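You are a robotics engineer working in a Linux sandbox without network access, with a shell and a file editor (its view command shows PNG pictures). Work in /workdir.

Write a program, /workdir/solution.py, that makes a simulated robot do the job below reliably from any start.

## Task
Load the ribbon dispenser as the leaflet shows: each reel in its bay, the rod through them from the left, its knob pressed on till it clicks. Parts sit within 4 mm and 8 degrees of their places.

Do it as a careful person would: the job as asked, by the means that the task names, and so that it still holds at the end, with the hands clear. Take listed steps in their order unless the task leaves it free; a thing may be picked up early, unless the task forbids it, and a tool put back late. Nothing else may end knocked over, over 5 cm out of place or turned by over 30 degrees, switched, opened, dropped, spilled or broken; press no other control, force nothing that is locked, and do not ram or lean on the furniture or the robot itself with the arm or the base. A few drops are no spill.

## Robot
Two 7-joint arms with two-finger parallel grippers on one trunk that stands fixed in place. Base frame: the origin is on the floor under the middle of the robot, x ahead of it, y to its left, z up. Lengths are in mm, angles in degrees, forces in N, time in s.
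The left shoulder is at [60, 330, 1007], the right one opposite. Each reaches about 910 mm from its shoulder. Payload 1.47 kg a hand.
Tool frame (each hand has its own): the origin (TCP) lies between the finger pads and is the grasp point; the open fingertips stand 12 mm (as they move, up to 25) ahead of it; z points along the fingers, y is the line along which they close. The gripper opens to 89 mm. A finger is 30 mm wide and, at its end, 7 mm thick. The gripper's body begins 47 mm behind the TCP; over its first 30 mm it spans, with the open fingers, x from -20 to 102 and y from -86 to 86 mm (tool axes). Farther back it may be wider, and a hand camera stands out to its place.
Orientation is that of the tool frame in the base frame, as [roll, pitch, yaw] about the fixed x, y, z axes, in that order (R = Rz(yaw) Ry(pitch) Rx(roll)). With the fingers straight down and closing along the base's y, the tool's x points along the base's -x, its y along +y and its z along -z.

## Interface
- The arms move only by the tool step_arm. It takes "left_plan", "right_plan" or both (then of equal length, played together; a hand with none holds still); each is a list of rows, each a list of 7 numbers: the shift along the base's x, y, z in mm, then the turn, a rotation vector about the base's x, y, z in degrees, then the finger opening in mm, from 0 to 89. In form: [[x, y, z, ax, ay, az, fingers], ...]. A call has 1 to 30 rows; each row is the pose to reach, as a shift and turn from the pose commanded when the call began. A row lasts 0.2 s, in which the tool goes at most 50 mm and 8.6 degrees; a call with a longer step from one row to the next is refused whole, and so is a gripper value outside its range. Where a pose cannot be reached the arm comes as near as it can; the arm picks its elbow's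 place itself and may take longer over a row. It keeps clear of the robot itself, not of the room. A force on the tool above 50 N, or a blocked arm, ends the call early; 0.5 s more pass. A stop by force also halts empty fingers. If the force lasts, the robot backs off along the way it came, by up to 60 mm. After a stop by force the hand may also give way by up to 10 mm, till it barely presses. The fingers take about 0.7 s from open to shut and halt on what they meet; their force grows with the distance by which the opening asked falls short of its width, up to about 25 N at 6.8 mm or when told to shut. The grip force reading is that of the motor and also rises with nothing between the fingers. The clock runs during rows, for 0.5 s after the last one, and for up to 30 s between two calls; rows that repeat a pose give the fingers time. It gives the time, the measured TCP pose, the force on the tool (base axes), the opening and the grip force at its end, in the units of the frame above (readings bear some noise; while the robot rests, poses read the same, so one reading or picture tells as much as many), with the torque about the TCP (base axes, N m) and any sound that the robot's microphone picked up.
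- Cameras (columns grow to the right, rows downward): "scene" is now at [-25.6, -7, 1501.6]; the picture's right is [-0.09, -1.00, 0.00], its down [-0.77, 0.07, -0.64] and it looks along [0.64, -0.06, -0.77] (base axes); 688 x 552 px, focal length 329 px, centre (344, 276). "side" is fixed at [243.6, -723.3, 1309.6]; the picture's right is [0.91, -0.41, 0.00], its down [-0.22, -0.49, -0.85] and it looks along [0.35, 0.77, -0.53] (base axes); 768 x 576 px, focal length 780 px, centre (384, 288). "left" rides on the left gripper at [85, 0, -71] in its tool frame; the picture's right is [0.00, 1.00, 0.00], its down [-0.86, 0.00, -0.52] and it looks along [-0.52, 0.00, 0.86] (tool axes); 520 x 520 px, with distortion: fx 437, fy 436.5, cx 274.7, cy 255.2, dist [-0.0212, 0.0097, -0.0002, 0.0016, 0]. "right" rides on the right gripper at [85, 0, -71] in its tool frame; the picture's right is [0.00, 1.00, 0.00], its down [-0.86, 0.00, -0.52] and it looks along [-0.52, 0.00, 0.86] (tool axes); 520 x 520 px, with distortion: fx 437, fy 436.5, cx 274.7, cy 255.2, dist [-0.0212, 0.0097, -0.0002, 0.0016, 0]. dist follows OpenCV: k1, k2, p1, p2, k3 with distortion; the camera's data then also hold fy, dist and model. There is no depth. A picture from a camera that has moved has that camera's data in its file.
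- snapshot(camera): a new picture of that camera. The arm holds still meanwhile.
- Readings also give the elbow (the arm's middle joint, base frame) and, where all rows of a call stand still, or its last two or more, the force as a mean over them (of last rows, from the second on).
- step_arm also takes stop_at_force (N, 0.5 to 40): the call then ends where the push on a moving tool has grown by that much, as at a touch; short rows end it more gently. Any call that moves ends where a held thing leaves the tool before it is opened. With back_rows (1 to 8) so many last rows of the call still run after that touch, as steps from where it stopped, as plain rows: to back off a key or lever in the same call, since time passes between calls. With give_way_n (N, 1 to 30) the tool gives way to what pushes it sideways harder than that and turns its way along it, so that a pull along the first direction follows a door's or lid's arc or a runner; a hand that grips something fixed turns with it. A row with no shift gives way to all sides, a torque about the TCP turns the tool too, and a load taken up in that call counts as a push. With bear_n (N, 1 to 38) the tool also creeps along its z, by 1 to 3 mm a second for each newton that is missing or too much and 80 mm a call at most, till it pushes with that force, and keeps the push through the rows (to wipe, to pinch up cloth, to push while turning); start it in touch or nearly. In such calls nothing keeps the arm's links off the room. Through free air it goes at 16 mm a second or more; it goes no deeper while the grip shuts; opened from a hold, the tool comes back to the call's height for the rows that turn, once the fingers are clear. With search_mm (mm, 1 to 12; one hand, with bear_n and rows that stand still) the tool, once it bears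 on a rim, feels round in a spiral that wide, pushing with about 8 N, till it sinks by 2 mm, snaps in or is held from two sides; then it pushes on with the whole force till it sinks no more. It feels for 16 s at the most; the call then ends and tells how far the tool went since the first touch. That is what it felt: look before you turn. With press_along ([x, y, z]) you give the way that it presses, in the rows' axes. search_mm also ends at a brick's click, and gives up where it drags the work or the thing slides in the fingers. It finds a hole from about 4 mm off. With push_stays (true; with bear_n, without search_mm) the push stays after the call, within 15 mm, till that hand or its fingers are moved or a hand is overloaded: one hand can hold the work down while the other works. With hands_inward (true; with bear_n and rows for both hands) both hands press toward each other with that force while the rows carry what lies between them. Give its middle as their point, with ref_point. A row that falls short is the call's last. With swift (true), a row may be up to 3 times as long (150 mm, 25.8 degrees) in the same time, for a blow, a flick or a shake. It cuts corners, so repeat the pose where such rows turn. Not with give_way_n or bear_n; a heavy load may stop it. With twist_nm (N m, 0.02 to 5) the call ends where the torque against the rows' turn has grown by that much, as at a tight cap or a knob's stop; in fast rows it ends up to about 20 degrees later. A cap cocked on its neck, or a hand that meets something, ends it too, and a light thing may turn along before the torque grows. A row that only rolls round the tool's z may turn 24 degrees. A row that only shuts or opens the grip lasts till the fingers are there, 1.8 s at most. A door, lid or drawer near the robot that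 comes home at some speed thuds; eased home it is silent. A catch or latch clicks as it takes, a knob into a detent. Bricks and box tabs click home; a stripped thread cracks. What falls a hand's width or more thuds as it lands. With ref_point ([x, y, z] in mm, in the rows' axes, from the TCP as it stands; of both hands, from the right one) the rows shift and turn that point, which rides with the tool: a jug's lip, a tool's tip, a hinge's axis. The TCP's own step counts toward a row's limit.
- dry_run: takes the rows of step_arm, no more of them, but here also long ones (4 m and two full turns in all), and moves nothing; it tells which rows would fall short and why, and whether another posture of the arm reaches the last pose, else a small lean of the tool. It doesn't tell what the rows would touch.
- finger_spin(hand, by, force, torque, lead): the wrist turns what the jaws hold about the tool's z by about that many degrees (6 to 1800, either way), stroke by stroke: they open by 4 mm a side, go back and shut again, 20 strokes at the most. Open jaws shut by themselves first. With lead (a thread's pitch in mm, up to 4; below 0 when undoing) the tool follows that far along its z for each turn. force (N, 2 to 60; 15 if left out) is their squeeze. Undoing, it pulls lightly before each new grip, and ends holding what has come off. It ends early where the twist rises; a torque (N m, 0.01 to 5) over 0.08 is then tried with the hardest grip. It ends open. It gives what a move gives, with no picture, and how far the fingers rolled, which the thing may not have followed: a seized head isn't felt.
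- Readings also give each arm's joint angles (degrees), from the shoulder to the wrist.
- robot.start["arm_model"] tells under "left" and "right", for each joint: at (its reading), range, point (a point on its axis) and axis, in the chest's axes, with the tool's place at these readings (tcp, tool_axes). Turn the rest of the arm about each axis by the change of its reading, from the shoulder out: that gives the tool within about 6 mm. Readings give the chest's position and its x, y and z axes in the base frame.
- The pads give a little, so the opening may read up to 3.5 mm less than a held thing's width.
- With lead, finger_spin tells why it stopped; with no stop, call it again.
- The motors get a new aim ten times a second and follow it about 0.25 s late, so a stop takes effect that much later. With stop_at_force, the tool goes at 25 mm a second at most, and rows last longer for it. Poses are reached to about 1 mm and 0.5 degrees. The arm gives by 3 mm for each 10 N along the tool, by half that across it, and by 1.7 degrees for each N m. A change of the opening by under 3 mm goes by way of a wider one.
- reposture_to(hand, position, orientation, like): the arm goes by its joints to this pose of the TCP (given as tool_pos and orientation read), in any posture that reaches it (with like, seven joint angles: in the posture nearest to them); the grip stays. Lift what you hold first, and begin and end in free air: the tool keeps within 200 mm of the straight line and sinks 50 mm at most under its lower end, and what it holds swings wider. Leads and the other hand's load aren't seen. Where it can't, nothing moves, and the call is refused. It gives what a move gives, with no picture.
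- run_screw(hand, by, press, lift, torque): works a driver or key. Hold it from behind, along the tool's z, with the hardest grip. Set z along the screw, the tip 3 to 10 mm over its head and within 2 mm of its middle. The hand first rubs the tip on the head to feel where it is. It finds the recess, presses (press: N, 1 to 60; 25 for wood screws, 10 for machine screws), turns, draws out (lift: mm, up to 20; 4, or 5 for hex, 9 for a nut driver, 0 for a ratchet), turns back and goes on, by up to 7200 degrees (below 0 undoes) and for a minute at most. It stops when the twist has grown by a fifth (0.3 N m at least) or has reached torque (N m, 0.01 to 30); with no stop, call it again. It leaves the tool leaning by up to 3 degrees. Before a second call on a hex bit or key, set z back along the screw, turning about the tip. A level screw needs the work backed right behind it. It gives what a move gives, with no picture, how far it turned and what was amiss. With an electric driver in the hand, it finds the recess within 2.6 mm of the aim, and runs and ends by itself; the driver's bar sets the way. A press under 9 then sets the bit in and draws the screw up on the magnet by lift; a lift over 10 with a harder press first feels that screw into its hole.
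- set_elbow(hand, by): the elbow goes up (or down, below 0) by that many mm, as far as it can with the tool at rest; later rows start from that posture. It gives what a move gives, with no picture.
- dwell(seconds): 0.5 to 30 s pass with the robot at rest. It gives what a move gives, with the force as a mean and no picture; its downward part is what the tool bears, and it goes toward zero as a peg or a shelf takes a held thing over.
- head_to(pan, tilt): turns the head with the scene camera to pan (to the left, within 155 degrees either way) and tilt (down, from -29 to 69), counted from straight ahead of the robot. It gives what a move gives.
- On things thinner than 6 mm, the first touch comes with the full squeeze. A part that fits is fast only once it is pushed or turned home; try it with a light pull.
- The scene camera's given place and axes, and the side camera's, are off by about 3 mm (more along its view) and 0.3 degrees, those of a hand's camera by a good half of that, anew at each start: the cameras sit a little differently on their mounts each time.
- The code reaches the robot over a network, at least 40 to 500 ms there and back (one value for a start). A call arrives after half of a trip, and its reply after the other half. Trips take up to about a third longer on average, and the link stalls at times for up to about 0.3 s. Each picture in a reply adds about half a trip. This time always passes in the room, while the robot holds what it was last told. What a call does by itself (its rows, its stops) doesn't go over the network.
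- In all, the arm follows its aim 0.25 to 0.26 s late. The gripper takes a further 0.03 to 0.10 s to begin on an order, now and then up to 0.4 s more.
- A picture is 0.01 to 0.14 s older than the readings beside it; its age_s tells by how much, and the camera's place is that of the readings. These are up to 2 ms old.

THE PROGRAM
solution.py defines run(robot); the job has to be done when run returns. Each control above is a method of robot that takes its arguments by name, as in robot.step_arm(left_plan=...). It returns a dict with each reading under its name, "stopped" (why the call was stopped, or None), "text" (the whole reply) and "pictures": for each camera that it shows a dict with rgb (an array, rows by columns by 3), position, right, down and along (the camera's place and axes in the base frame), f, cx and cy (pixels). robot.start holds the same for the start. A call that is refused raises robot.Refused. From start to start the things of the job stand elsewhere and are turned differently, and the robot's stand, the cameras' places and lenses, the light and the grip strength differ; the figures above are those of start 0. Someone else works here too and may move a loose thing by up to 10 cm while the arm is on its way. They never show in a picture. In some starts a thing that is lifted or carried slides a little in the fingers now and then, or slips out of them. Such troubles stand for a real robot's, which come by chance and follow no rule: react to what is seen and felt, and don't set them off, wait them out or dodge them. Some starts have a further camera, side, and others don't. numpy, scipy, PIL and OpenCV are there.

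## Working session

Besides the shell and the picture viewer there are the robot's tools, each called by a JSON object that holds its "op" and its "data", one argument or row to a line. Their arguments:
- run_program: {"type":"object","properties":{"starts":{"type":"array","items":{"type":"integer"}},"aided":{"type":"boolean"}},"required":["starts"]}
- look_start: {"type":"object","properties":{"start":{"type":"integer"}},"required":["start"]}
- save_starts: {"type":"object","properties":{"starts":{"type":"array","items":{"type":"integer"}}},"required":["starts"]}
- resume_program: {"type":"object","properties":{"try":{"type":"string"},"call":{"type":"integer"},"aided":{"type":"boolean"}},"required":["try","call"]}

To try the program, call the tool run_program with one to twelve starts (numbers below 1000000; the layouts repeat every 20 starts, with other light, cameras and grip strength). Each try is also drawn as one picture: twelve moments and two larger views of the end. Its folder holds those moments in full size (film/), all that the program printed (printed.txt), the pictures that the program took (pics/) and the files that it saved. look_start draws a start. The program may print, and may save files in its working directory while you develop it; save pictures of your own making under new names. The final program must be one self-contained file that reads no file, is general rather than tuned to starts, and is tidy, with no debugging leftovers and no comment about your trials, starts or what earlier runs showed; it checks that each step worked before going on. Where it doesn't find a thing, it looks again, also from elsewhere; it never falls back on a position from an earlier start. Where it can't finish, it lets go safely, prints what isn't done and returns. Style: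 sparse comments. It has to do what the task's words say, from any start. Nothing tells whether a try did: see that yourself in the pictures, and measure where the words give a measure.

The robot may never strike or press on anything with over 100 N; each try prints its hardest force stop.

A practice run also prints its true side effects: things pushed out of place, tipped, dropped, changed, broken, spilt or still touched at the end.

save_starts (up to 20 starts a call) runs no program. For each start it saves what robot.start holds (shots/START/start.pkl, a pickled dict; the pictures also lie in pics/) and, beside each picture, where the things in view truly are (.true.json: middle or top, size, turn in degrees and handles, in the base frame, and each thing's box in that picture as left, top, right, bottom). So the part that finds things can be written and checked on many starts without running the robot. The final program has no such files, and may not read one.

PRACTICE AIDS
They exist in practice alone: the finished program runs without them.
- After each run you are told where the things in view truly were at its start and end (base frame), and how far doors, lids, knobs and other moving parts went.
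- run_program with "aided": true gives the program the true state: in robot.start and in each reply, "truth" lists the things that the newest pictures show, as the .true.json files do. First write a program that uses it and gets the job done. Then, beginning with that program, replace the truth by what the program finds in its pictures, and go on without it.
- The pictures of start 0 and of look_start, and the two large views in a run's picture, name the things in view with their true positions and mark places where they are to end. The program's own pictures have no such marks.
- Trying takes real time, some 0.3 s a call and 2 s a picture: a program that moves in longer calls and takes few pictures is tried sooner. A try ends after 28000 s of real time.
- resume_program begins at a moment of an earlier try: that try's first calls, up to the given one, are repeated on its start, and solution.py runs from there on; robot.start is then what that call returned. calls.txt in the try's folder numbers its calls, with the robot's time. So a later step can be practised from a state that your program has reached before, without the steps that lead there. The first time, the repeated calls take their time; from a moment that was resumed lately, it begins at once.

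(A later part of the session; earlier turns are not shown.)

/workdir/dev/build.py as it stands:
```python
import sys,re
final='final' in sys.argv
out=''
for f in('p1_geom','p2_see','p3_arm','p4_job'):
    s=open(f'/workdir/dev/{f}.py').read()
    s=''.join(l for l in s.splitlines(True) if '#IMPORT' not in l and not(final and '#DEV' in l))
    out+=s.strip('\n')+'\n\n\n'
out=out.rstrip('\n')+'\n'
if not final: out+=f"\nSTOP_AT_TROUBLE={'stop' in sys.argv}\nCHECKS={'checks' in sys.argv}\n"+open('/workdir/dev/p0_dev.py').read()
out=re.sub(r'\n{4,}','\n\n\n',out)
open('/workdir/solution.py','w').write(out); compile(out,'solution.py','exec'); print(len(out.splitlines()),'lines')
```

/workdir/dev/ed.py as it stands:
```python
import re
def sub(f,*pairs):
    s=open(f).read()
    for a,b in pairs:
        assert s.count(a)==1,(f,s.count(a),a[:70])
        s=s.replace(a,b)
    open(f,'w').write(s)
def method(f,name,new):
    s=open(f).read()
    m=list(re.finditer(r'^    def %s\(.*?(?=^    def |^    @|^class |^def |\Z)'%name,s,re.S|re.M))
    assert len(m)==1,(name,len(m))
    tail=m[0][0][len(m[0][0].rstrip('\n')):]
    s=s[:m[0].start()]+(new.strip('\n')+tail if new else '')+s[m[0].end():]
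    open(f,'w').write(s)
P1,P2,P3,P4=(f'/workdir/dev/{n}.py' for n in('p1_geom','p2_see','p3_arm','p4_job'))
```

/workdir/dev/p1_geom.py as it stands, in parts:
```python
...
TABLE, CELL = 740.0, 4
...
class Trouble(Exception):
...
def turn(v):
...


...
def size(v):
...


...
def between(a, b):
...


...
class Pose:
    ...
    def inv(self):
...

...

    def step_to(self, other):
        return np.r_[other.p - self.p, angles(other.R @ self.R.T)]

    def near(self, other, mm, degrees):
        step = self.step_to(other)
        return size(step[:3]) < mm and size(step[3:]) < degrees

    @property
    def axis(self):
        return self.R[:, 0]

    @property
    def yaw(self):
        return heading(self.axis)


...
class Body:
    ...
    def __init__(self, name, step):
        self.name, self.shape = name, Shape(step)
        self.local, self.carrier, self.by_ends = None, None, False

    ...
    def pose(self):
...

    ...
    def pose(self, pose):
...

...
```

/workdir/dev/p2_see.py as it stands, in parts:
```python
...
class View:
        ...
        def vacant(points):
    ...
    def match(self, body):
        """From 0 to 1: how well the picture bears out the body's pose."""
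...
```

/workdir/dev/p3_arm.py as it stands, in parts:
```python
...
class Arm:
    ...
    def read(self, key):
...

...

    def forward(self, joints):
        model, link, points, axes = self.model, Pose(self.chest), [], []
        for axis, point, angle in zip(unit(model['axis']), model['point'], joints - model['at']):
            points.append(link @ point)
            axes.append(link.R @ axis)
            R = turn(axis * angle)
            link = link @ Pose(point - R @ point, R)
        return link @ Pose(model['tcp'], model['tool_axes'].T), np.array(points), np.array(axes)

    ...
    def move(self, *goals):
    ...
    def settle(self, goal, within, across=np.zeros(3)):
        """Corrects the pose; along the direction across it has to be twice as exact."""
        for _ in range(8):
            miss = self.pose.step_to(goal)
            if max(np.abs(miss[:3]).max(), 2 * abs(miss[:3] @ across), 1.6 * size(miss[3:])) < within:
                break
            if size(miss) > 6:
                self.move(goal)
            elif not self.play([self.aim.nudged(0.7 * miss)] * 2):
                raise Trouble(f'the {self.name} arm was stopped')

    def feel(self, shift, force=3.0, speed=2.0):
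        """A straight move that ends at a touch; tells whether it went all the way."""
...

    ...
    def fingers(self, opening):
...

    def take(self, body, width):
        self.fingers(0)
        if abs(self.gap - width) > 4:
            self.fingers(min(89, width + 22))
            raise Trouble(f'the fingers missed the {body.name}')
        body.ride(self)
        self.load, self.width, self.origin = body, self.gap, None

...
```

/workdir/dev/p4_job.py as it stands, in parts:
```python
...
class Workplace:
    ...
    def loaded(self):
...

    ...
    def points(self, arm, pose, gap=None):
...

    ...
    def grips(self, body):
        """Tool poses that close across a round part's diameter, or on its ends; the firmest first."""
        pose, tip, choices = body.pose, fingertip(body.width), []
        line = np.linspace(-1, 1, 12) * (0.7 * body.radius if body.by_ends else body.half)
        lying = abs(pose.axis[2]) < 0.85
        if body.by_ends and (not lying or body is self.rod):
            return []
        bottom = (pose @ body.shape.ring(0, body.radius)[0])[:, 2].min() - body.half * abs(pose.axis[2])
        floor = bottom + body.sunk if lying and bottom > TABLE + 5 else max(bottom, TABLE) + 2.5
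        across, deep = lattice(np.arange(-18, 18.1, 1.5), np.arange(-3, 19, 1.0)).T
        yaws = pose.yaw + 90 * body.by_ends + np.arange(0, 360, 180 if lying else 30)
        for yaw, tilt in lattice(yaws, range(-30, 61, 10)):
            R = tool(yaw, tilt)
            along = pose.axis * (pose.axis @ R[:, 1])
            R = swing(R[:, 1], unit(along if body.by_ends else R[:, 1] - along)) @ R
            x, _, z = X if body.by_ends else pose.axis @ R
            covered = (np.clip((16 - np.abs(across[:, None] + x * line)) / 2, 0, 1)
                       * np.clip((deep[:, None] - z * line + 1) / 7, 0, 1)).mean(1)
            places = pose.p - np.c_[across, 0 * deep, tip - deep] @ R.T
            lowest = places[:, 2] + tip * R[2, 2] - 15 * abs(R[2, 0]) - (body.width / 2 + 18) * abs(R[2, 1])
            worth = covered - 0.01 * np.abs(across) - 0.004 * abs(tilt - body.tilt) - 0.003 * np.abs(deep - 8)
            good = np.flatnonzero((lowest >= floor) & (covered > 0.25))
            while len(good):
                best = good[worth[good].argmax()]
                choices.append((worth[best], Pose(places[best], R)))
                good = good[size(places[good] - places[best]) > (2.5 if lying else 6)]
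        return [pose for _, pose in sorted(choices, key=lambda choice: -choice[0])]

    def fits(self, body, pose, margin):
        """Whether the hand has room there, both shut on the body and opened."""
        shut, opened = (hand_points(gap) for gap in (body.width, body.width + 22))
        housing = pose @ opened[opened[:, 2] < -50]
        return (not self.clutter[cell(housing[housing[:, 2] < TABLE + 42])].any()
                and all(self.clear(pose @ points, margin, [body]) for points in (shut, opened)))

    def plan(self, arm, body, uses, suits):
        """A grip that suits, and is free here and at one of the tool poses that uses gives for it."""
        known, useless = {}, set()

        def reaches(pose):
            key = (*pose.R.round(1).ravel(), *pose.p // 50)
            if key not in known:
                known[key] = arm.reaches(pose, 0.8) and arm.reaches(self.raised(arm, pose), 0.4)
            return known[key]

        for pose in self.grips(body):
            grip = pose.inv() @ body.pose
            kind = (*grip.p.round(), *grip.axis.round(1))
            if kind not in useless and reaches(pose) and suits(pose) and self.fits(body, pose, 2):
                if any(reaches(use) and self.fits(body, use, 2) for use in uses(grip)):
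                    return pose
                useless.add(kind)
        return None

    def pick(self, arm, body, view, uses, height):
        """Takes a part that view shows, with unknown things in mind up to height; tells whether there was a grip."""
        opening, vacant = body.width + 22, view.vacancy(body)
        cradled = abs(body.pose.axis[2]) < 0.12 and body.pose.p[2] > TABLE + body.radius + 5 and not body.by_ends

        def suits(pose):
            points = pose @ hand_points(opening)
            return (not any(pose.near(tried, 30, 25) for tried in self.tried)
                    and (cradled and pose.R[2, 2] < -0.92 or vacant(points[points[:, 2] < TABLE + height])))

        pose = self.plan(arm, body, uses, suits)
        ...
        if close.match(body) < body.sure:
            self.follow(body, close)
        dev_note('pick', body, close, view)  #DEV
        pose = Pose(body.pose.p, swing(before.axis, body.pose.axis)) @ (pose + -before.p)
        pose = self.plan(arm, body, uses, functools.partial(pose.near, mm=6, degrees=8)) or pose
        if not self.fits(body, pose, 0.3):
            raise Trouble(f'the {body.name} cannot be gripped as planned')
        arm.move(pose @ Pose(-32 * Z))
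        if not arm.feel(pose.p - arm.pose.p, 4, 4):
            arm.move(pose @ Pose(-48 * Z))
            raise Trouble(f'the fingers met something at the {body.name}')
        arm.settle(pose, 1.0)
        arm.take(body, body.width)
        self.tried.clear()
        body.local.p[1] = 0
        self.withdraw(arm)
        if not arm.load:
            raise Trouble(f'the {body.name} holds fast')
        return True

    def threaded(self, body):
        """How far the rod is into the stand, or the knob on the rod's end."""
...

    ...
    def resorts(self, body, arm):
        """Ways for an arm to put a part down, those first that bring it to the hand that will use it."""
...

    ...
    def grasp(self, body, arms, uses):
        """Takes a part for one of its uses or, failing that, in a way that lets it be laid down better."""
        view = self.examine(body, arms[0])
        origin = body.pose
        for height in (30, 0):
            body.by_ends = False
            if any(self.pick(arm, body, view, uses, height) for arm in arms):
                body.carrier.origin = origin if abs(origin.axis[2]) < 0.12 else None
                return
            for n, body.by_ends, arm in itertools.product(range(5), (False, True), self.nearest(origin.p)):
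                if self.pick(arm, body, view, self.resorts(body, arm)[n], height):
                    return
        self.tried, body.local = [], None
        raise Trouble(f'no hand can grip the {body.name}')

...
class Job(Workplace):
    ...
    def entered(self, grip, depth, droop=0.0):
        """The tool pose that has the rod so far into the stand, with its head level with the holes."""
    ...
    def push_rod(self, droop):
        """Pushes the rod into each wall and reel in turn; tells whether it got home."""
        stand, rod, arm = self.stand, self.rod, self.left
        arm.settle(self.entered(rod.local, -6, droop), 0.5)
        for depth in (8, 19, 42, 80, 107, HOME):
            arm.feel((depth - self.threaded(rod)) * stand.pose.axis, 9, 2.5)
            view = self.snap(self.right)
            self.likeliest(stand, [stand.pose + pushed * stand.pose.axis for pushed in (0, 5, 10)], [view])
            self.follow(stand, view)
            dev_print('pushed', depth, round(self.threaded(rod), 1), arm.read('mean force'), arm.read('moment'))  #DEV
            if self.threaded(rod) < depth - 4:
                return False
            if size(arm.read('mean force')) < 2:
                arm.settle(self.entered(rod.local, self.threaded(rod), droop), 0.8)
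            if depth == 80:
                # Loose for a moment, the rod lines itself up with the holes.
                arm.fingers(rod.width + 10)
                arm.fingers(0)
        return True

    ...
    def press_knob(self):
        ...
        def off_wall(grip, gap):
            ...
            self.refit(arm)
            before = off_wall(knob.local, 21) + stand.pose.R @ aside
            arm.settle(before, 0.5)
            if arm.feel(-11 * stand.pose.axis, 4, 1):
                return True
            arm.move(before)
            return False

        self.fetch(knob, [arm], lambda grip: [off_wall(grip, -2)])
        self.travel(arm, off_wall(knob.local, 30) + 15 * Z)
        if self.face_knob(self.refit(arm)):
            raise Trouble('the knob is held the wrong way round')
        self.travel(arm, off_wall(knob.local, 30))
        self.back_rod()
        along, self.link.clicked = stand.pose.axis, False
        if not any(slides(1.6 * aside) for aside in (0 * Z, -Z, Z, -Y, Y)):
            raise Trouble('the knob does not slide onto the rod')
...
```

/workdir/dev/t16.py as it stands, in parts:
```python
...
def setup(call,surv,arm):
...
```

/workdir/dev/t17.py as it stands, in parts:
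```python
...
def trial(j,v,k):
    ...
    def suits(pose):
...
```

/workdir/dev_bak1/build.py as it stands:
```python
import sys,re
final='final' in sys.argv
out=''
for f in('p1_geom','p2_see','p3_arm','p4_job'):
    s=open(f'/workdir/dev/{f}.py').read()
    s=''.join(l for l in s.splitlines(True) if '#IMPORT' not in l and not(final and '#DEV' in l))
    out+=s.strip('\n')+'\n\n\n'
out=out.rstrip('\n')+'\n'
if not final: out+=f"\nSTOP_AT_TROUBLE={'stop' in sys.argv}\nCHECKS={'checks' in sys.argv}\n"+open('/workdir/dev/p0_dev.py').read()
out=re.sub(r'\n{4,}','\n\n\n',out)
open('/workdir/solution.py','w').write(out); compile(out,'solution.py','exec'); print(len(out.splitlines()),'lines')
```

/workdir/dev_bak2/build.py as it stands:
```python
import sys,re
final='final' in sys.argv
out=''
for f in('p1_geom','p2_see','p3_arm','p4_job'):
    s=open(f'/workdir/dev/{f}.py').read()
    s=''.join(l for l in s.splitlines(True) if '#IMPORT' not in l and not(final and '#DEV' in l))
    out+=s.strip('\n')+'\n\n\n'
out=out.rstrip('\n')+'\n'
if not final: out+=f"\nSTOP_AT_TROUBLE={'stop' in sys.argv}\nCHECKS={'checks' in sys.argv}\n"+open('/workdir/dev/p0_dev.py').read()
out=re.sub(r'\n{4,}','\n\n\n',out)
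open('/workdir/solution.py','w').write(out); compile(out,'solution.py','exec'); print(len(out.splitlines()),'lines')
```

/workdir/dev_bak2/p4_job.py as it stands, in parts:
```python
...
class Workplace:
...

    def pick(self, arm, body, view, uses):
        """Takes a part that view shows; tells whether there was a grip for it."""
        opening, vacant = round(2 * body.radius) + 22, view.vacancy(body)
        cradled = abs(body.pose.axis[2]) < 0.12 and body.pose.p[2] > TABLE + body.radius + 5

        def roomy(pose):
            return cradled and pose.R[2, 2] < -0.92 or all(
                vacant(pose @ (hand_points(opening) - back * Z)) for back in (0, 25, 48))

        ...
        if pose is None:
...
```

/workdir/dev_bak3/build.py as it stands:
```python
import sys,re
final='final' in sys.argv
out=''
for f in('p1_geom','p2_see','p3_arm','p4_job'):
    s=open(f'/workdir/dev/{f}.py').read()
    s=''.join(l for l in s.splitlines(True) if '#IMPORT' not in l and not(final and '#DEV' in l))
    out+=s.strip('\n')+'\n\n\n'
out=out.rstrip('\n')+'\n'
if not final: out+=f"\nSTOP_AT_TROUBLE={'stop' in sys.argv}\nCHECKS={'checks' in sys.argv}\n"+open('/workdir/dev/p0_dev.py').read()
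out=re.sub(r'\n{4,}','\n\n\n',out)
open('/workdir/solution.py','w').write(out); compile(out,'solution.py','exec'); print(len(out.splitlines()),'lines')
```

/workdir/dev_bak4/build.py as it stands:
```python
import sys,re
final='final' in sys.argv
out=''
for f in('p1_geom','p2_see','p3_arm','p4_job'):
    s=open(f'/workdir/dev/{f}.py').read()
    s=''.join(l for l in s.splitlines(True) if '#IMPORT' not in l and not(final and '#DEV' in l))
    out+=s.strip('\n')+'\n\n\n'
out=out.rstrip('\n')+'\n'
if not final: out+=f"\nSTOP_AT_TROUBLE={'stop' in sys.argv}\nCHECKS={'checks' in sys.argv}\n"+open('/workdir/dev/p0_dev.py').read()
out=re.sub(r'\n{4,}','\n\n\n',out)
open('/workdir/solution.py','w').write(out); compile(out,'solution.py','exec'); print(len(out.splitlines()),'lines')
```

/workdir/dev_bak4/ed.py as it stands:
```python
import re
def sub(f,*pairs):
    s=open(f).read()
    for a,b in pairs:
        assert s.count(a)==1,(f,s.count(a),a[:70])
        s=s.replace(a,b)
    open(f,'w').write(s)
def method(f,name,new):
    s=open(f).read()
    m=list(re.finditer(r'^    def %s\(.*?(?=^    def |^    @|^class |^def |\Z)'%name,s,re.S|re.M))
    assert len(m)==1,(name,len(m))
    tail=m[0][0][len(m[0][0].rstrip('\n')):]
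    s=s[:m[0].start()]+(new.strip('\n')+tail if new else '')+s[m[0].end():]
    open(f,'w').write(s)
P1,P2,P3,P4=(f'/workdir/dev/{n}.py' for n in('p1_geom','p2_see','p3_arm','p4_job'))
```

View /workdir/v/a.png

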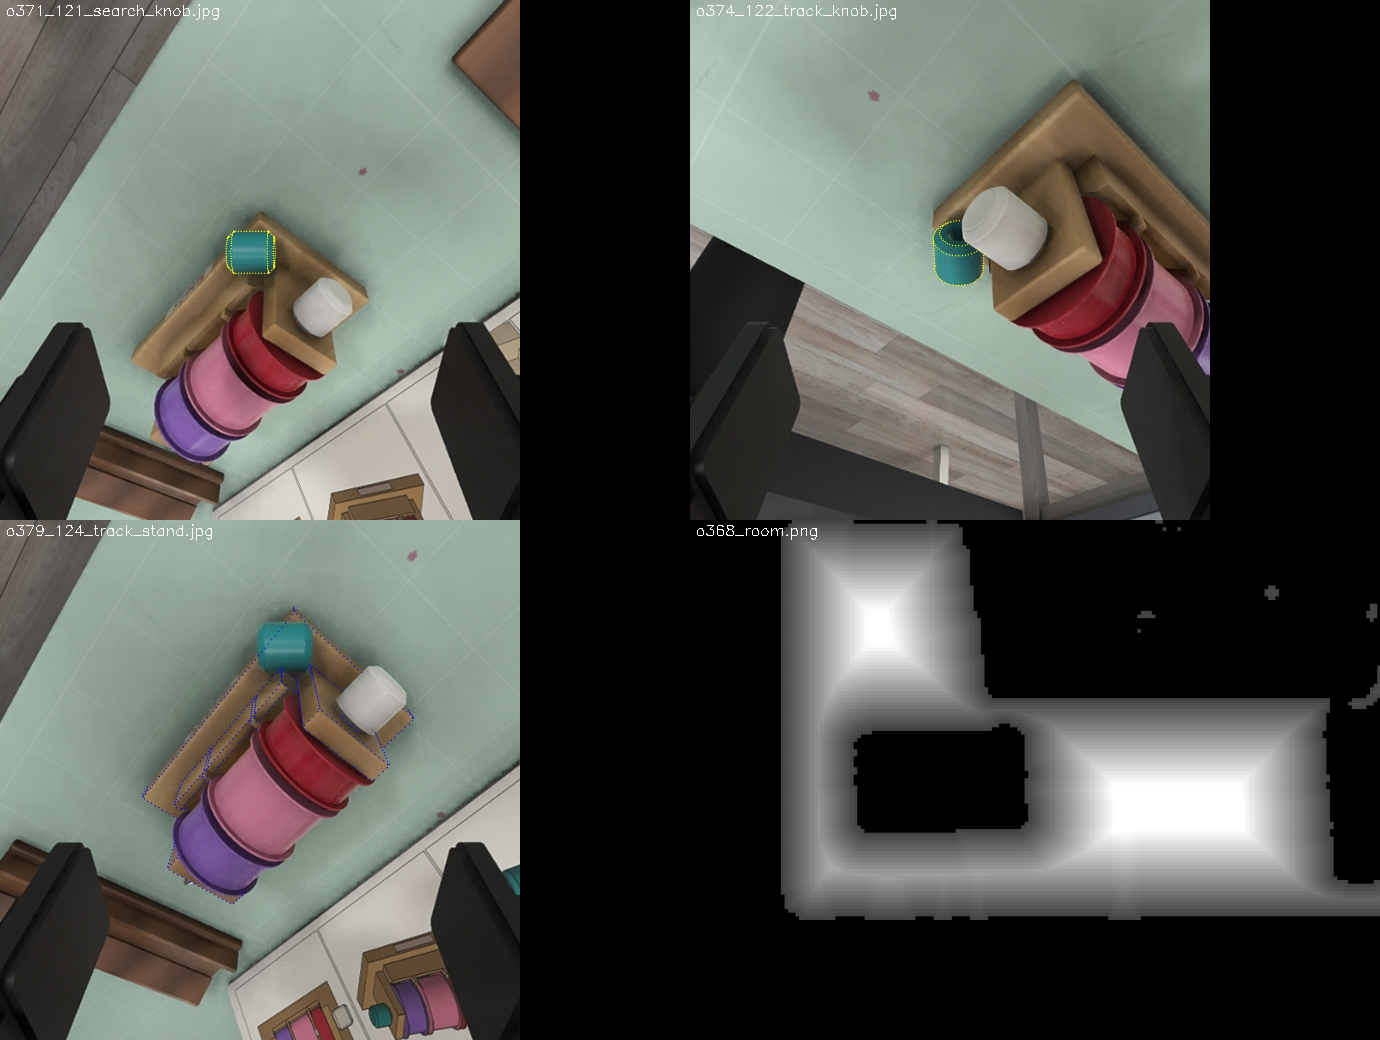

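```bash
cd /workdir/dev && python - <<'E'
from ed import *
sub(P1,("self.local, self.carrier, self.by_ends = None, None, False","self.local, self.carrier, self.by_ends, self.leeway = None, None, False, 22"))
sub(P4,("for gap in (body.width, body.width + 22))","for gap in (body.width, body.width + body.leeway))"),
 ("opening, vacant = body.width + 22, view","opening, vacant = body.width + body.leeway, view"))
sub(P3,("self.fingers(min(89, width + 22))","self.fingers(min(89, width + body.leeway))"))
E
cat > t18.py <<'E'
import t16
from t17 import *
t16.run='016_start9'
j,v=setup(307,304,'right'); k=j.knob; k.local=Pose((545.8,-.7,765),turn(41*Z))
print(j.stand.pose.inv()@k.pose.p,[b.name for b in j.loaded()])
for k.leeway in (22,10):
  for k.by_ends in (False,True):
    G=j.grips(k); F=[g for g in G if j.fits(k,g,2)]; F1=[g for g in G if j.fits(k,g,0.5)]
    print(k.leeway,k.by_ends,len(G),len(F),len(F1),[sum(a.reaches(g,.8) for g in F) for a in j.arms],[sum(a.reaches(g,.8) for g in F1) for a in j.arms])
  trial(j,v,k)
E
python t18.py
```

```text
[-55.  -36.3  25. ] ['red reel', 'pink reel', 'purple reel', 'rod']
22 False 114 0 0 [0, 0] [0, 0]
22 True 182 2 6 [np.int64(1), np.int64(2)] [np.int64(3), np.int64(6)]
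0 False right None 1.4
0 False left None 2.0
0 True right lean 0.0 [-18.   0.  20.] -> 36 (array([518. ,  76. , 751.5]), array([0.9, 0.3, 0. ])) 2.8
0 True left lean 0.0 [18.  0. 20.] -> 31 (array([518. ,  76. , 751.5]), array([0.9, 0.3, 0. ])) 2.5
1 False right None 1.7
1 False left None 3.6
1 True right lean 0.0 [-18.   0.  20.] -> 36 (array([518. ,  76. , 751.5]), array([0.9, 0.3, 0. ])) 3.7
1 True left lean 0.0 [18.  0. 20.] -> 31 (array([518. ,  76. , 751.5]), array([0.9, 0.3, 0. ])) 2.4
2 False right None 1.7
2 False left None 2.0
2 True right lean 0.0 [-18.   0.  20.] -> 36 (array([518. ,  76. , 751.5]), array([0.9, 0.3, 0. ])) 3.0
2 True left lean 0.0 [18.  0. 20.] -> 34 (array([518. ,  76. , 751.5]), array([0.9, 0.3, 0. ])) 2.4
3 False right None 1.5
3 False left None 1.9
3 True right lean 0.0 [-18.   0.  20.] -> 36 (array([518. ,  76. , 751.5]), array([0.9, 0.3, 0. ])) 3.0
3 True left lean 0.0 [18.  0. 20.] -> 34 (array([518. ,  76. , 751.5]), array([0.9, 0.3, 0. ])) 2.5
4 False right None 1.3
4 False left None 1.7
4 True right lean 0.0 [-18.   0.  20.] -> 36 (array([518. ,  76. , 751.5]), array([0.9, 0.3, 0. ])) 2.5
4 True left lean 0.0 [18.  0. 20.] -> 34 (array([518. ,  76. , 751.5]), array([0.9, 0.3, 0. ])) 2.1
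10 False 114 0 0 [0, 0] [0, 0]
10 True 182 2 4 [np.int64(1), np.int64(2)] [np.int64(2), np.int64(4)]
0 False right None 1.2
0 False left None 1.7
0 True right lean 0.0 [-18.   0.  20.] -> 36 (array([518. ,  76. , 751.5]), array([0.9, 0.3, 0. ])) 2.6
0 True left lean 0.0 [18.  0. 20.] -> 32 (array([518. ,  76. , 751.5]), array([0.9, 0.3, 0. ])) 2.2
1 False right None 1.2
1 False left None 1.7
1 True right lean 0.0 [-18.   0.  20.] -> 36 (array([518. ,  76. , 751.5]), array([0.9, 0.3, 0. ])) 2.8
1 True left lean 0.0 [18.  0. 20.] -> 32 (array([518. ,  76. , 751.5]), array([0.9, 0.3, 0. ])) 2.3
2 False right None 1.2
2 False left None 1.7
2 True right lean 0.0 [-18.   0.  20.] -> 36 (array([518. ,  76. , 751.5]), array([0.9, 0.3, 0. ])) 2.6
2 True left lean 0.0 [18.  0. 20.] -> 35 (array([518. ,  76. , 751.5]), array([0.9, 0.3, 0. ])) 2.2
3 False right None 1.3
3 False left None 1.6
3 True right lean 0.0 [-18.   0.  20.] -> 36 (array([518. ,  76. , 751.5]), array([0.9, 0.3, 0. ])) 2.4
3 True left lean 0.0 [18.  0. 20.] -> 35 (array([518. ,  76. , 751.5]), array([0.9, 0.3, 0. ])) 2.0
4 False right None 1.1
4 False left None 1.6
4 True right lean 0.0 [-18.   0.  20.] -> 36 (array([518. ,  76. , 751.5]), array([0.9, 0.3, 0. ])) 2.4
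4 True left lean 0.0 [18.  0. 20.] -> 35 (array([518. ,  76. , 751.5]), array([0.9, 0.3, 0. ])) 2.1
```

```bash
cd /workdir/dev && python - <<'E'
from ed import *
sub(P1,("self.local, self.carrier, self.by_ends, self.leeway = None, None, False, 22","self.local, self.carrier, self.by_ends, self.cramped = None, None, False, False"))
sub(P4,("for gap in (body.width, body.width + body.leeway))","for gap in (body.width, body.width + 22))"),
 ("opening, vacant = body.width + body.leeway, view","opening, vacant = body.width + 22, view"),
 ("floor = bottom + body.sunk if lying and bottom > TABLE + 5 else max(bottom, TABLE) + 2.5",
  "floor = max(bottom, TABLE) + (body.sunk if lying and bottom > TABLE + 5 and not body.cramped else 2.5)"),
 ("suits(pose) and self.fits(body, pose, 2):","suits(pose) and self.fits(body, pose, 2 - body.cramped):"),
 ('''    def pick(self, arm, body, view, uses, height):
        """Takes a part that view shows, with unknown things in mind up to height; tells whether there was a grip."""
''','''    def pick(self, arm, body, view, uses):
        """Takes a part that view shows; tells whether there was a grip for it."""
'''),
 ('''            return (not any(pose.near(tried, 30, 25) for tried in self.tried)
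                    and (cradled and pose.R[2, 2] < -0.92 or vacant(points[points[:, 2] < TABLE + height])))
''','''            return (not any(pose.near(tried, 30, 25) for tried in self.tried)
                    and (body.cramped or cradled and pose.R[2, 2] < -0.92 or vacant(points[points[:, 2] < TABLE + 30])))
'''),
 ('''        if not arm.feel(pose.p - arm.pose.p, 4, 4):
            arm.move(pose @ Pose(-48 * Z))
            raise Trouble(f'the fingers met something at the {body.name}')
        arm.settle(pose, 1.0)
''','''        if not arm.feel(pose.p - arm.pose.p, 4, 4) and not arm.pose.near(pose, 3, 3):
            arm.move(pose @ Pose(-48 * Z))
            raise Trouble(f'the fingers met something at the {body.name}')
        arm.settle(pose, 1.0)
        if arm.touches:
            arm.move(arm.pose + 2 * Z)
'''),
 ('''        for height in (30, 0):
            body.by_ends = False
            if any(self.pick(arm, body, view, uses, height) for arm in arms):''','''        for body.cramped in (False, True):
            body.by_ends = False
            if any(self.pick(arm, body, view, uses) for arm in arms):'''),
 ("self.resorts(body, arm)[n], height):","self.resorts(body, arm)[n]):"),
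 ('''            if size(arm.read('mean force')) < 2:
                arm.settle(self.entered(rod.local, self.threaded(rod), droop), 0.8)
''','''            arm.settle(self.entered(rod.local, self.threaded(rod), droop), 0.8)
'''),
 ("lambda grip: [off_wall(grip, -2)])","lambda grip: [off_wall(grip, -2)] if grip.axis[0] > 0 else [])"),
)
sub(P3,("self.fingers(min(89, width + body.leeway))","self.fingers(min(89, width + 22))"),
 ('''    def forward(self, joints):''','''    @property
    def touches(self):
        return size(self.read('ft_force')) > 2.2

    def forward(self, joints):'''),
 ('''        """Corrects the pose; along the direction across it has to be twice as exact."""''','''        """Corrects the pose while the hand is free; along the direction across it has to be twice as exact."""'''),
 ('''            if max(np.abs(miss[:3]).max(), 2 * abs(miss[:3] @ across), 1.6 * size(miss[3:])) < within:
                break
''','''            if self.touches or max(np.abs(miss[:3]).max(), 2 * abs(miss[:3] @ across), 1.6 * size(miss[3:])) < within:
                break
'''))
E
cat > t18.py <<'E'
import t16
from t17 import *
t16.run='016_start9'
j,v=setup(307,304,'right'); k=j.knob; k.local=Pose((545.8,-.7,765.2),turn(41.2*Z)@turn(-2.4*Y))
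for k.cramped in (False,True):
  for k.by_ends in (False,True):
    G=j.grips(k); F=[g for g in G if j.fits(k,g,2-k.cramped)]
    print(k.cramped,k.by_ends,len(G),len(F),[int(sum(a.reaches(g,.8) for g in F)) for a in j.arms],[((g.inv()@k.pose).p.round(),round(between(g.R[:,2],-Z))) for g in F[:5]])
E
python t18.py
cd .. ; python - <<'E'
import re,glob,numpy as np
# free-air force readings while holding something
F=[]
for f in glob.glob('runs/01[36]_*/log.txt'):
    for l in open(f):
        m=re.match(r'  \d+ \S+ (left|right) n2 .* F \[([^\]]*)\] gap (\S+)',l)
        if m: F.append((np.linalg.norm(np.array(m[2].split(','),float)),float(m[3])))
F=np.array(F); print(len(F),np.percentile(F[:,0],[50,90,95,98,99]))
E
```

```text
False False 148 0 [0, 0] []
False True 132 0 [0, 0] []
True False 368 0 [0, 0] []
True True 331 8 [4, 8] [(array([-15.,   0.,  18.]), 2), (array([15.,  0., 18.]), 2), (array([12.,  0., 22.]), 10), (array([-12.,   0.,  22.]), 10), (array([-16.,  -0.,  20.]), 2)]
524 [0.86023253 2.56925311 4.56231002 7.74307347 9.26244087]
```

```bash
cd /workdir; python - <<'E'
import re,glob,numpy as np,collections
F=collections.defaultdict(list)
for f in glob.glob('runs/01[36]_*/log.txt'):
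    last=''
    for l in open(f):
        if not l.startswith('  '): last=' '.join(l.split()[:2]) if not l.startswith('hole') else 'hole'
        m=re.match(r'  \d+ \S+ (left|right) n2 .* F \[([^\]]*)\] gap (\S+)',l)
        if m: F[last[:14],m[1]].append(np.linalg.norm(np.array(m[2].split(','),float)))
for k,v in sorted(F.items()): print(k,len(v),np.percentile(v,[50,90,100]).round(1))
E
sed -n 150,215p runs/013_start2/log.txt | cut -c1-170
```

```text
('TROUBLE the', 'left') 2 [0.4 0.6 0.7]
('TROUBLE the', 'right') 1 [0.3 0.3 0.3]
('calibrate [', 'left') 1 [0.3 0.3 0.3]
('calibrate [-1.', 'left') 1 [0.3 0.3 0.3]
('calibrate [-1.', 'right') 1 [0.2 0.2 0.2]
('hole', 'left') 8 [0.8 1.4 1.4]
('pick knob', 'left') 26 [ 1.2  9.4 13.2]
('pick knob', 'right') 10 [0.9 1.1 1.4]
('pick pink', 'right') 7 [0.8 1.1 1.1]
('pick purple', 'right') 11 [0.8 1.3 1.4]
('pick red', 'right') 13 [0.5 1.1 1.1]
('pick rod', 'left') 14 [0.7 0.9 1.3]
('pushed 8', 'left') 1 [1.4 1.4 1.4]
('pushed 80', 'left') 1 [1.1 1.1 1.1]
('rod rod', 'left') 74 [0.8 1.4 1.8]
('track purple', 'left') 1 [0.2 0.2 0.2]
('track purple', 'right') 1 [0.3 0.3 0.3]
('track stand', 'left') 46 [1.7 4.1 5.4]
('track stand', 'right') 305 [ 0.9  2.  11. ]
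  132 308.1 right n2 [ 0.4 -2.  -1.5  0.   0.1 -0.1  0. ]  -> [625.0, -24.1, 825.8] F [0.1, 0.7, 0.5] gap 54.1 J [ -8  76 108]  
  133 310.3 right n7 [ 0.  0. -3.  0.  0.  0.  0.] 3 -> [624.9, -24.0, 823.7] F [-0.6, 0.2, 0.1] gap 54.1 J [ -8  76 108]  
  134 311.4 right n2 [ 0.  -0.2 -0.8  0.   0.1 -0.1  0. ]  -> [625.1, -24.1, 822.7] F [-0.2, 0.0, 0.3] gap 54.1 J [ -8  75 108]  
  135 313.8 right n8 [ 0.   0.  -3.5  0.   0.   0.   0. ] 3 -> [625.2, -24.0, 819.1] F [1.1, -0.3, 1.0] gap 54.1 J [ -8  75 108]  
  136 316.0 right n7 [  0.   0. -10.   0.   0.   0.   0.] 4 -> [624.5, -23.8, 808.6] F [0.3, -0.6, -0.5] gap 54.1 J [ -8  76 108]  
  137 319.0 right n11 [ 0.  0. -6.  0.  0.  0.  0.] 2.5 -> [624.7, -23.8, 803.9] F [-0.2, 0.1, 0.4] gap 54.1 J [ -8  76 108] stopped in row 11 (right hand): the force on 
  139 321.9 right n3 [ 0.  0.  0.  0.  0.  0. 74.]  -> [624.7, -23.8, 803.9] F [-0.03, 0.19, 0.12] gap 73.6 J [ -8  76 108]  
  140 323.7 right n5 [ 0.  0. 75.  0. -0.  0. 74.]  -> [624.8, -23.4, 878.4] F [0.07, -0.03, 0.16] gap 73.6 J [ -8  72 107]  
  141 330.7 right n30 [-25.9  46.4  10.2  -1.5  12.9 167.8  89. ]  -> [598.8, 22.3, 888.6] F [0.6, -1.3, -0.5] gap 88.8 J [ 25  76 -51]  
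  142 334.1 right n13 [-5.7 10.1  2.2 -1.8 -0.6 36.7 89. ]  -> [593.3, 32.9, 890.6] F [0.02, -0.12, 0.35] gap 88.8 J [ 31  74 -84]  
  144 None snapshot right {'taken': ''} cpu 50
track stand [616.63   5.31 740.  ] yaw -74.56 pitch -0.00 match [0.46]  ([617.0, 5.0, 774.0], -74.0, 0)
track red reel [607.16  39.17 789.35] yaw -74.80 pitch 0.41 match [0.61] ('local', array([-35.16,  -0.11,  49.35]), array([57.29, -0.25,  0.41])) ([607.0, 39.0, 789.0], 1
verify 0.5 red reel [607.16  39.17 789.35] yaw -74.80 pitch 0.41 match [0.61] ('local', array([-35.16,  -0.11,  49.35]), array([57.29, -0.25,  0.41])) ([607.0, 39.0, 789.
track pink reel [615.25   9.33 789.07] yaw -74.63 pitch 0.17 match [0.67] ('local', array([-4.24, -0.26, 49.07]), array([57.3 , -0.08,  0.17])) ([615.0, 9.0, 789.0], -164
verify 0.2 pink reel [615.25   9.33 789.07] yaw -74.63 pitch 0.17 match [0.67] ('local', array([-4.24, -0.26, 49.07]), array([57.3 , -0.08,  0.17])) ([615.0, 9.0, 789.0],
track purple reel [624.53 -23.89 788.94] yaw -74.92 pitch -0.39 match [0.65] ('local', array([30.25, -0.16, 48.94]), array([57.29, -0.36, -0.39])) ([625.0, -24.0, 789.0],
verify 0.5 purple reel [624.53 -23.89 788.94] yaw -74.92 pitch -0.39 match [0.65] ('local', array([30.25, -0.16, 48.94]), array([57.29, -0.36, -0.39])) ([625.0, -24.0, 78
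  145 343.9 right n22 [-243.2 -462.9  139.2    0.9   -0.1  -60.1   89. ]  -> [350.1, -429.6, 1030.7] F [-0.04, -0.04, -0.02] gap 88.8 J [  6 137 -93]  
  147 None snapshot scene {'taken': ''} cpu 53
  149 None snapshot scene {'taken': ''} cpu 53
  150 352.0 left n14 [ 195.9 -177.8 -142.9    0.7   -0.3  -59.9   89. ]  -> [546.0, 252.4, 887.5] F [0.0, -0.13, 0.06] gap 88.7 J [  12  120 -118]  
  152 None snapshot left {'taken': ''} cpu 54
search rod [565.61 272.53 765.97] yaw -99.23 pitch 0.12 match [0.76]  ([555.0, 210.0, 766.0], -67.0, 90)
  153 362.9 left n8 [ 20.9  27.6 -40.3  -0.8   0.4  30.9  44. ]  -> [566.6, 280.2, 847.1] F [-0.03, -0.19, 0.03] gap 43.7 J [  7 118 -92]  
  154 364.3 left n3 [  0.1  -0.1 -14.1   0.    0.    0.   44. ] 6 -> [566.9, 280.0, 832.2] F [0.9, -0.2, 0.5] gap 43.7 J [  7 118 -92]  
  156 None snapshot left {'taken': ''} cpu 60
track rod [565.98 272.03 766.91] yaw -99.26 pitch -0.01 match [0.72]  ([555.0, 210.0, 766.0], -67.0, 90)
pick rod [566.07 273.02 764.97] yaw -99.21 pitch -0.08 match [0.68 0.76]  ([555.0, 210.0, 766.0], -67.0, 90)
  157 368.0 left n3 [  0.5   0.5 -17.    0.    0.    0.1  44. ]  -> [566.2, 281.1, 815.6] F [-0.16, -0.2, -0.19] gap 43.7 J [  7 119 -91]  
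  158 370.4 left n8 [  1.1  -0.7 -31.6   0.    0.    0.   44. ] 4 -> [567.9, 279.8, 783.7] F [0.2, -0.1, -1.1] gap 43.7 J [  7 119 -91]  
  159 372.2 left n3 [0. 0. 0. 0. 0. 0. 0.]  -> [567.9, 279.7, 783.8] F [-0.12, -0.07, -0.05] gap 22.4 J [  7 119 -91]  
  160 373.6 left n3 [ 0.  0. 10. -0. -0.  0.  0.]  -> [568.1, 279.8, 794.1] F [-0.06, 0.12, -0.41] gap 22.4 J [  7 119 -91]  
  161 375.1 left n4 [-0.1  0.1 25.7 -0.   0.   0.   0. ]  -> [568.6, 279.6, 819.5] F [-0.49, 0.2, -0.25] gap 22.4 J [  7 118 -91]  
  162 377.4 left n7 [ -9.6 -64.5  10.6  -0.1   0.1  24.6   0. ]  -> [559.0, 215.0, 830.8] F [0.28, 0.01, -0.44] gap 22.4 J [  6 118 -60]  
  164 None snapshot left {'taken': ''} cpu 61
track rod [561.61 207.53 814.08] yaw -74.89 pitch 1.58 match [0.64] ('local', array([ 7.99, -0.62, 16.73]), array([57.28,  0.19, -1.48])) ([577.0, 146.0, 813.0], 13.0, 90
  165 386.8 right n30 [ 162.2  291.5  -98.     3.4   34.9 -147.7   89. ]  -> [512.9, -138.7, 932.6] F [0.7, 0.5, -1.0] gap 88.8 J [ 43 120  80]  
  166 390.0 right n12 [ 30.9  55.5 -18.7   5.   -0.5 -28.8  89. ]  -> [542.8, -83.3, 914.1] F [-0.16, 0.13, 0.41] gap 88.8 J [ 48 126 106]  
  168 None snapshot right {'taken': ''} cpu 62
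track stand [616.75   5.22 740.  ] yaw -74.72 pitch -0.00 match [0.54]  ([617.0, 5.0, 774.0], -74.0, 0)
  169 393.5 left n4 [ -0.3   0.7 -22.1   1.5   0.4   0.2   0. ]  -> [558.3, 216.1, 808.9] F [-0.14, 0.13, -1.0] gap 22.4 J [  5 118 -58]  
  171 None snapshot left {'taken': ''} cpu 62
  173 None snapshot right {'taken': ''} cpu 63
track rod [561.05 209.   791.91] yaw -74.19 pitch -0.26 match [0.69] ('local', array([ 7.99, -0.61, 16.69]), array([57.28, -0.01, -1.24])) ([577.0, 148.0, 789.0], 43.0, 9
track stand [616.8    5.24 740.  ] yaw -74.68 pitch -0.00 match [0.55]  ([617.0, 5.0, 774.0], -74.0, 0)
likeliest [1.14 1.14 1.14 1.14 1.1  1.09 0.94]
rod rod [560.7  209.9  791.71] yaw -74.10 pitch -2.50 match [0.56 0.58] ('local', array([ 7.04, -0.52, 16.91]), array([57.29, -0.1 ,  1.  ])) ([577.0, 148.0, 789.0], 43.0
  174 399.7 left n3 [  3.4 -11.9  -0.4  -2.4  -0.7  -0.4   0. ]  -> [562.0, 204.4, 808.3] F [0.02, 0.02, -0.83] gap 22.4 J [  7 117 -59]  
  175 402.4 left n9 [  5.3 -19.3  -0.    0.    0.    0.    0. ] 6 -> [567.0, 184.1, 807.9] F [0.8, 0.6, -0.3] gap 22.4 J [  7 115 -57]  
  177 None snapshot right {'taken': ''} cpu 64
track stand [616.76   5.22 740.  ] yaw -74.66 pitch -0.00 match [0.54]  ([617.0, 5.0, 774.0], -74.0, 0)
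  178 408.5 left n17 [ 10.8 -39.5  -0.    0.    0.    0.    0. ] 6 -> [578.2, 145.3, 807.7] F [-0.6, 1.2, 1.0] gap 21.4 J [  8 109 -53]  
  180 None snapshot right {'taken': ''} cpu 64
track stand [616.75   5.2  740.  ] yaw -74.67 pitch -0.00 match [0.54]  ([617.0, 5.0, 774.0], -74.0, 0)
  181 414.5 left n17 [ 10.6 -38.6  -0.    0.    0.    0.    0. ] 6 -> [588.6, 106.8, 808.4] F [0.5, 1.1, 0.4] gap 21.4 J [  8 103 -49]  
  183 None snapshot right {'taken': ''} cpu 65
track stand [616.8    5.13 740.  ] yaw -74.60 pitch -0.00 match [0.55]  ([617.0, 5.0, 774.0], -74.0, 0)
  184 418.7 left n7 [  4.5 -16.4  -0.    0.    0.    0.    0. ] 6 -> [593.1, 91.4, 808.7] F [-2.4, 2.1, 3.1] gap 21.4 J [  8 100 -48]  
  186 None snapshot right {'taken': ''} cpu 65
track stand [616.8    5.17 740.  ] yaw -74.64 pitch -0.00 match [0.56]  ([617.0, 5.0, 774.0], -74.0, 0)
  187 422.6 left n6 [  3.7 -13.5  -0.    0.    0.    0.    0. ] 6 -> [596.7, 77.0, 808.7] F [-1.6, 0.6, 4.2] gap 21.4 J [  8  97 -46]  
  189 None snapshot right {'taken': ''} cpu 65
track stand [616.86   5.08 740.  ] yaw -74.68 pitch -0.00 match [0.55]  ([617.0, 5.0, 774.0], -74.0, 0)
  190 426.1 left n3 [ 0.  0.  0.  0.  0.  0. 42.]  -> [596.8, 76.7, 807.8] F [-0.41, 0.21, 0.56] gap 42.5 J [  8  97 -46]  
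  191 427.7 left n4 [ 0.   0.  50.2  0.  -0.  -0.  42. ]  -> [595.9, 76.6, 859.6] F [-0.19, 0.23, 0.09] gap 42.5 J [  9  95 -47]  
```

```bash
cd /workdir; python - <<'E'
import re,glob,numpy as np,collections
n=0
for f in sorted(glob.glob('runs/01[36]_*/log.txt')):
    L=open(f).read().splitlines()
    for i,l in enumerate(L):
        m=re.match(r'  \d+ \S+ right n2 .* F \[([^\]]*)\] gap (\S+)',l)
        if m and np.linalg.norm(np.array(m[1].split(','),float))>2.0:
            n+=1
            if n%2: print(f[5:16],re.sub(r'\s+',' ',l)[:125])
E
```

```text
013_start15  45 110.9 right n2 [0. 0. 0. 0. 0. 0. 0.] -> [576.9, -59.7, 791.4] F [0.23, 0.1, -3.78] gap 60.1 J [ 54 97 -35] 
013_start15  92 211.5 right n2 [ 0.1 0.3 -0.2 0.2 -0.1 -0. 0. ] -> [578.3, -22.2, 822.3] F [-0.7, -3.1, 0.4] gap 53.5 J [-12 88 123] 
013_start4/  231 542.5 right n2 [ 0.7 0.8 -0.8 0.1 0.2 0.1 0. ] -> [617.0, -35.7, 821.1] F [-1.1, -1.6, -0.5] gap 53.9 J [-43 76 106] 
013_start6/  143 335.9 right n2 [ 0.1 -0.5 0. -0.1 0. 0. 0. ] -> [602.3, -63.3, 824.8] F [0.2, 3.0, 0.5] gap 54.2 J [ 9 93 -59] 
013_start8/  76 180.7 right n2 [0.1 0.3 0.5 0. 0.1 0. 0. ] -> [610.7, 21.0, 825.5] F [-0.4, -2.9, -0.6] gap 54.1 J [-22 65 120] 
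016_start1/  89 208.2 right n2 [ 0. 0.4 -0.1 -0. -0. -0.1 0. ] -> [530.3, 54.5, 825.1] F [-0.4, -2.9, 0.3] gap 53.8 J [ 5 82 137] 
016_start1/  172 372.8 right n2 [-0.1 -0.6 -1.1 -0. -0.1 0.1 0. ] -> [529.9, -12.8, 824.4] F [0.5, 0.9, 2.8] gap 53.6 J [ 12 104 129] 
016_start1/  174 374.9 right n2 [ 0. -0.4 -1. 0. 0.1 0.1 0. ] -> [530.4, -12.6, 824.4] F [-1.8, 0.1, 6.9] gap 53.6 J [ 12 104 129] 
016_start1/  176 377.1 right n2 [-0.4 -0.4 -1. -0. -0.2 -0.1 0. ] -> [530.8, -12.9, 824.3] F [-1.0, -0.4, 9.3] gap 53.6 J [ 12 104 129] 
016_start19  154 333.8 right n2 [ 0.9 -0. -0.8 -0.1 0.1 -0. 0. ] -> [688.1, -34.2, 823.2] F [-0.7, -0.4, 2.9] gap 54.1 J [ 14 66 -67] 
016_start19  170 354.9 right n2 [-0.5 0.5 -0.9 -0.1 0.1 -0.1 0. ] -> [687.1, -34.8, 823.5] F [0.7, -0.4, 3.5] gap 54.1 J [ 14 67 -67] 
016_start19  172 357.1 right n2 [-0.2 0.6 -0.8 -0.1 0.1 0. 0. ] -> [686.8, -34.2, 823.5] F [0.1, -0.7, 3.7] gap 54.1 J [ 14 67 -67] 
016_start19  174 359.3 right n2 [-0.2 0.2 -0.8 0. -0.1 0.1 0. ] -> [687.3, -34.0, 823.4] F [-0.9, -0.8, 6.3] gap 54.1 J [ 14 67 -67] 
016_start19  176 361.4 right n2 [-0.3 -0.1 -0.8 -0.1 0.1 0.1 0. ] -> [687.3, -33.7, 823.4] F [-0.3, -0.9, 7.5] gap 54.1 J [ 14 67 -67] 
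016_start3/  77 188.6 right n2 [-0.4 0.5 0.3 -0. -0.2 -0.2 0. ] -> [640.4, 40.6, 824.7] F [0.4, -2.3, 0.9] gap 54.1 J [-20 42 121] 
016_start5/  103 243.6 right n2 [ 0.2 0.5 0.8 -0.1 0. -0. 0. ] -> [581.7, -53.2, 825.3] F [-0.6, -1.9, 0.6] gap 54.2 J [ -2 90 125] 
016_start9/  147 310.8 right n2 [-0.5 -0.8 -1.2 -0. 0. 0. 0. ] -> [583.6, -85.3, 821.8] F [-1.4, 0.4, 5.7] gap 53.5 J [-46 94 102] 
```

```bash
cd /workdir && python dev/build.py
```

```text
1579 lines
```

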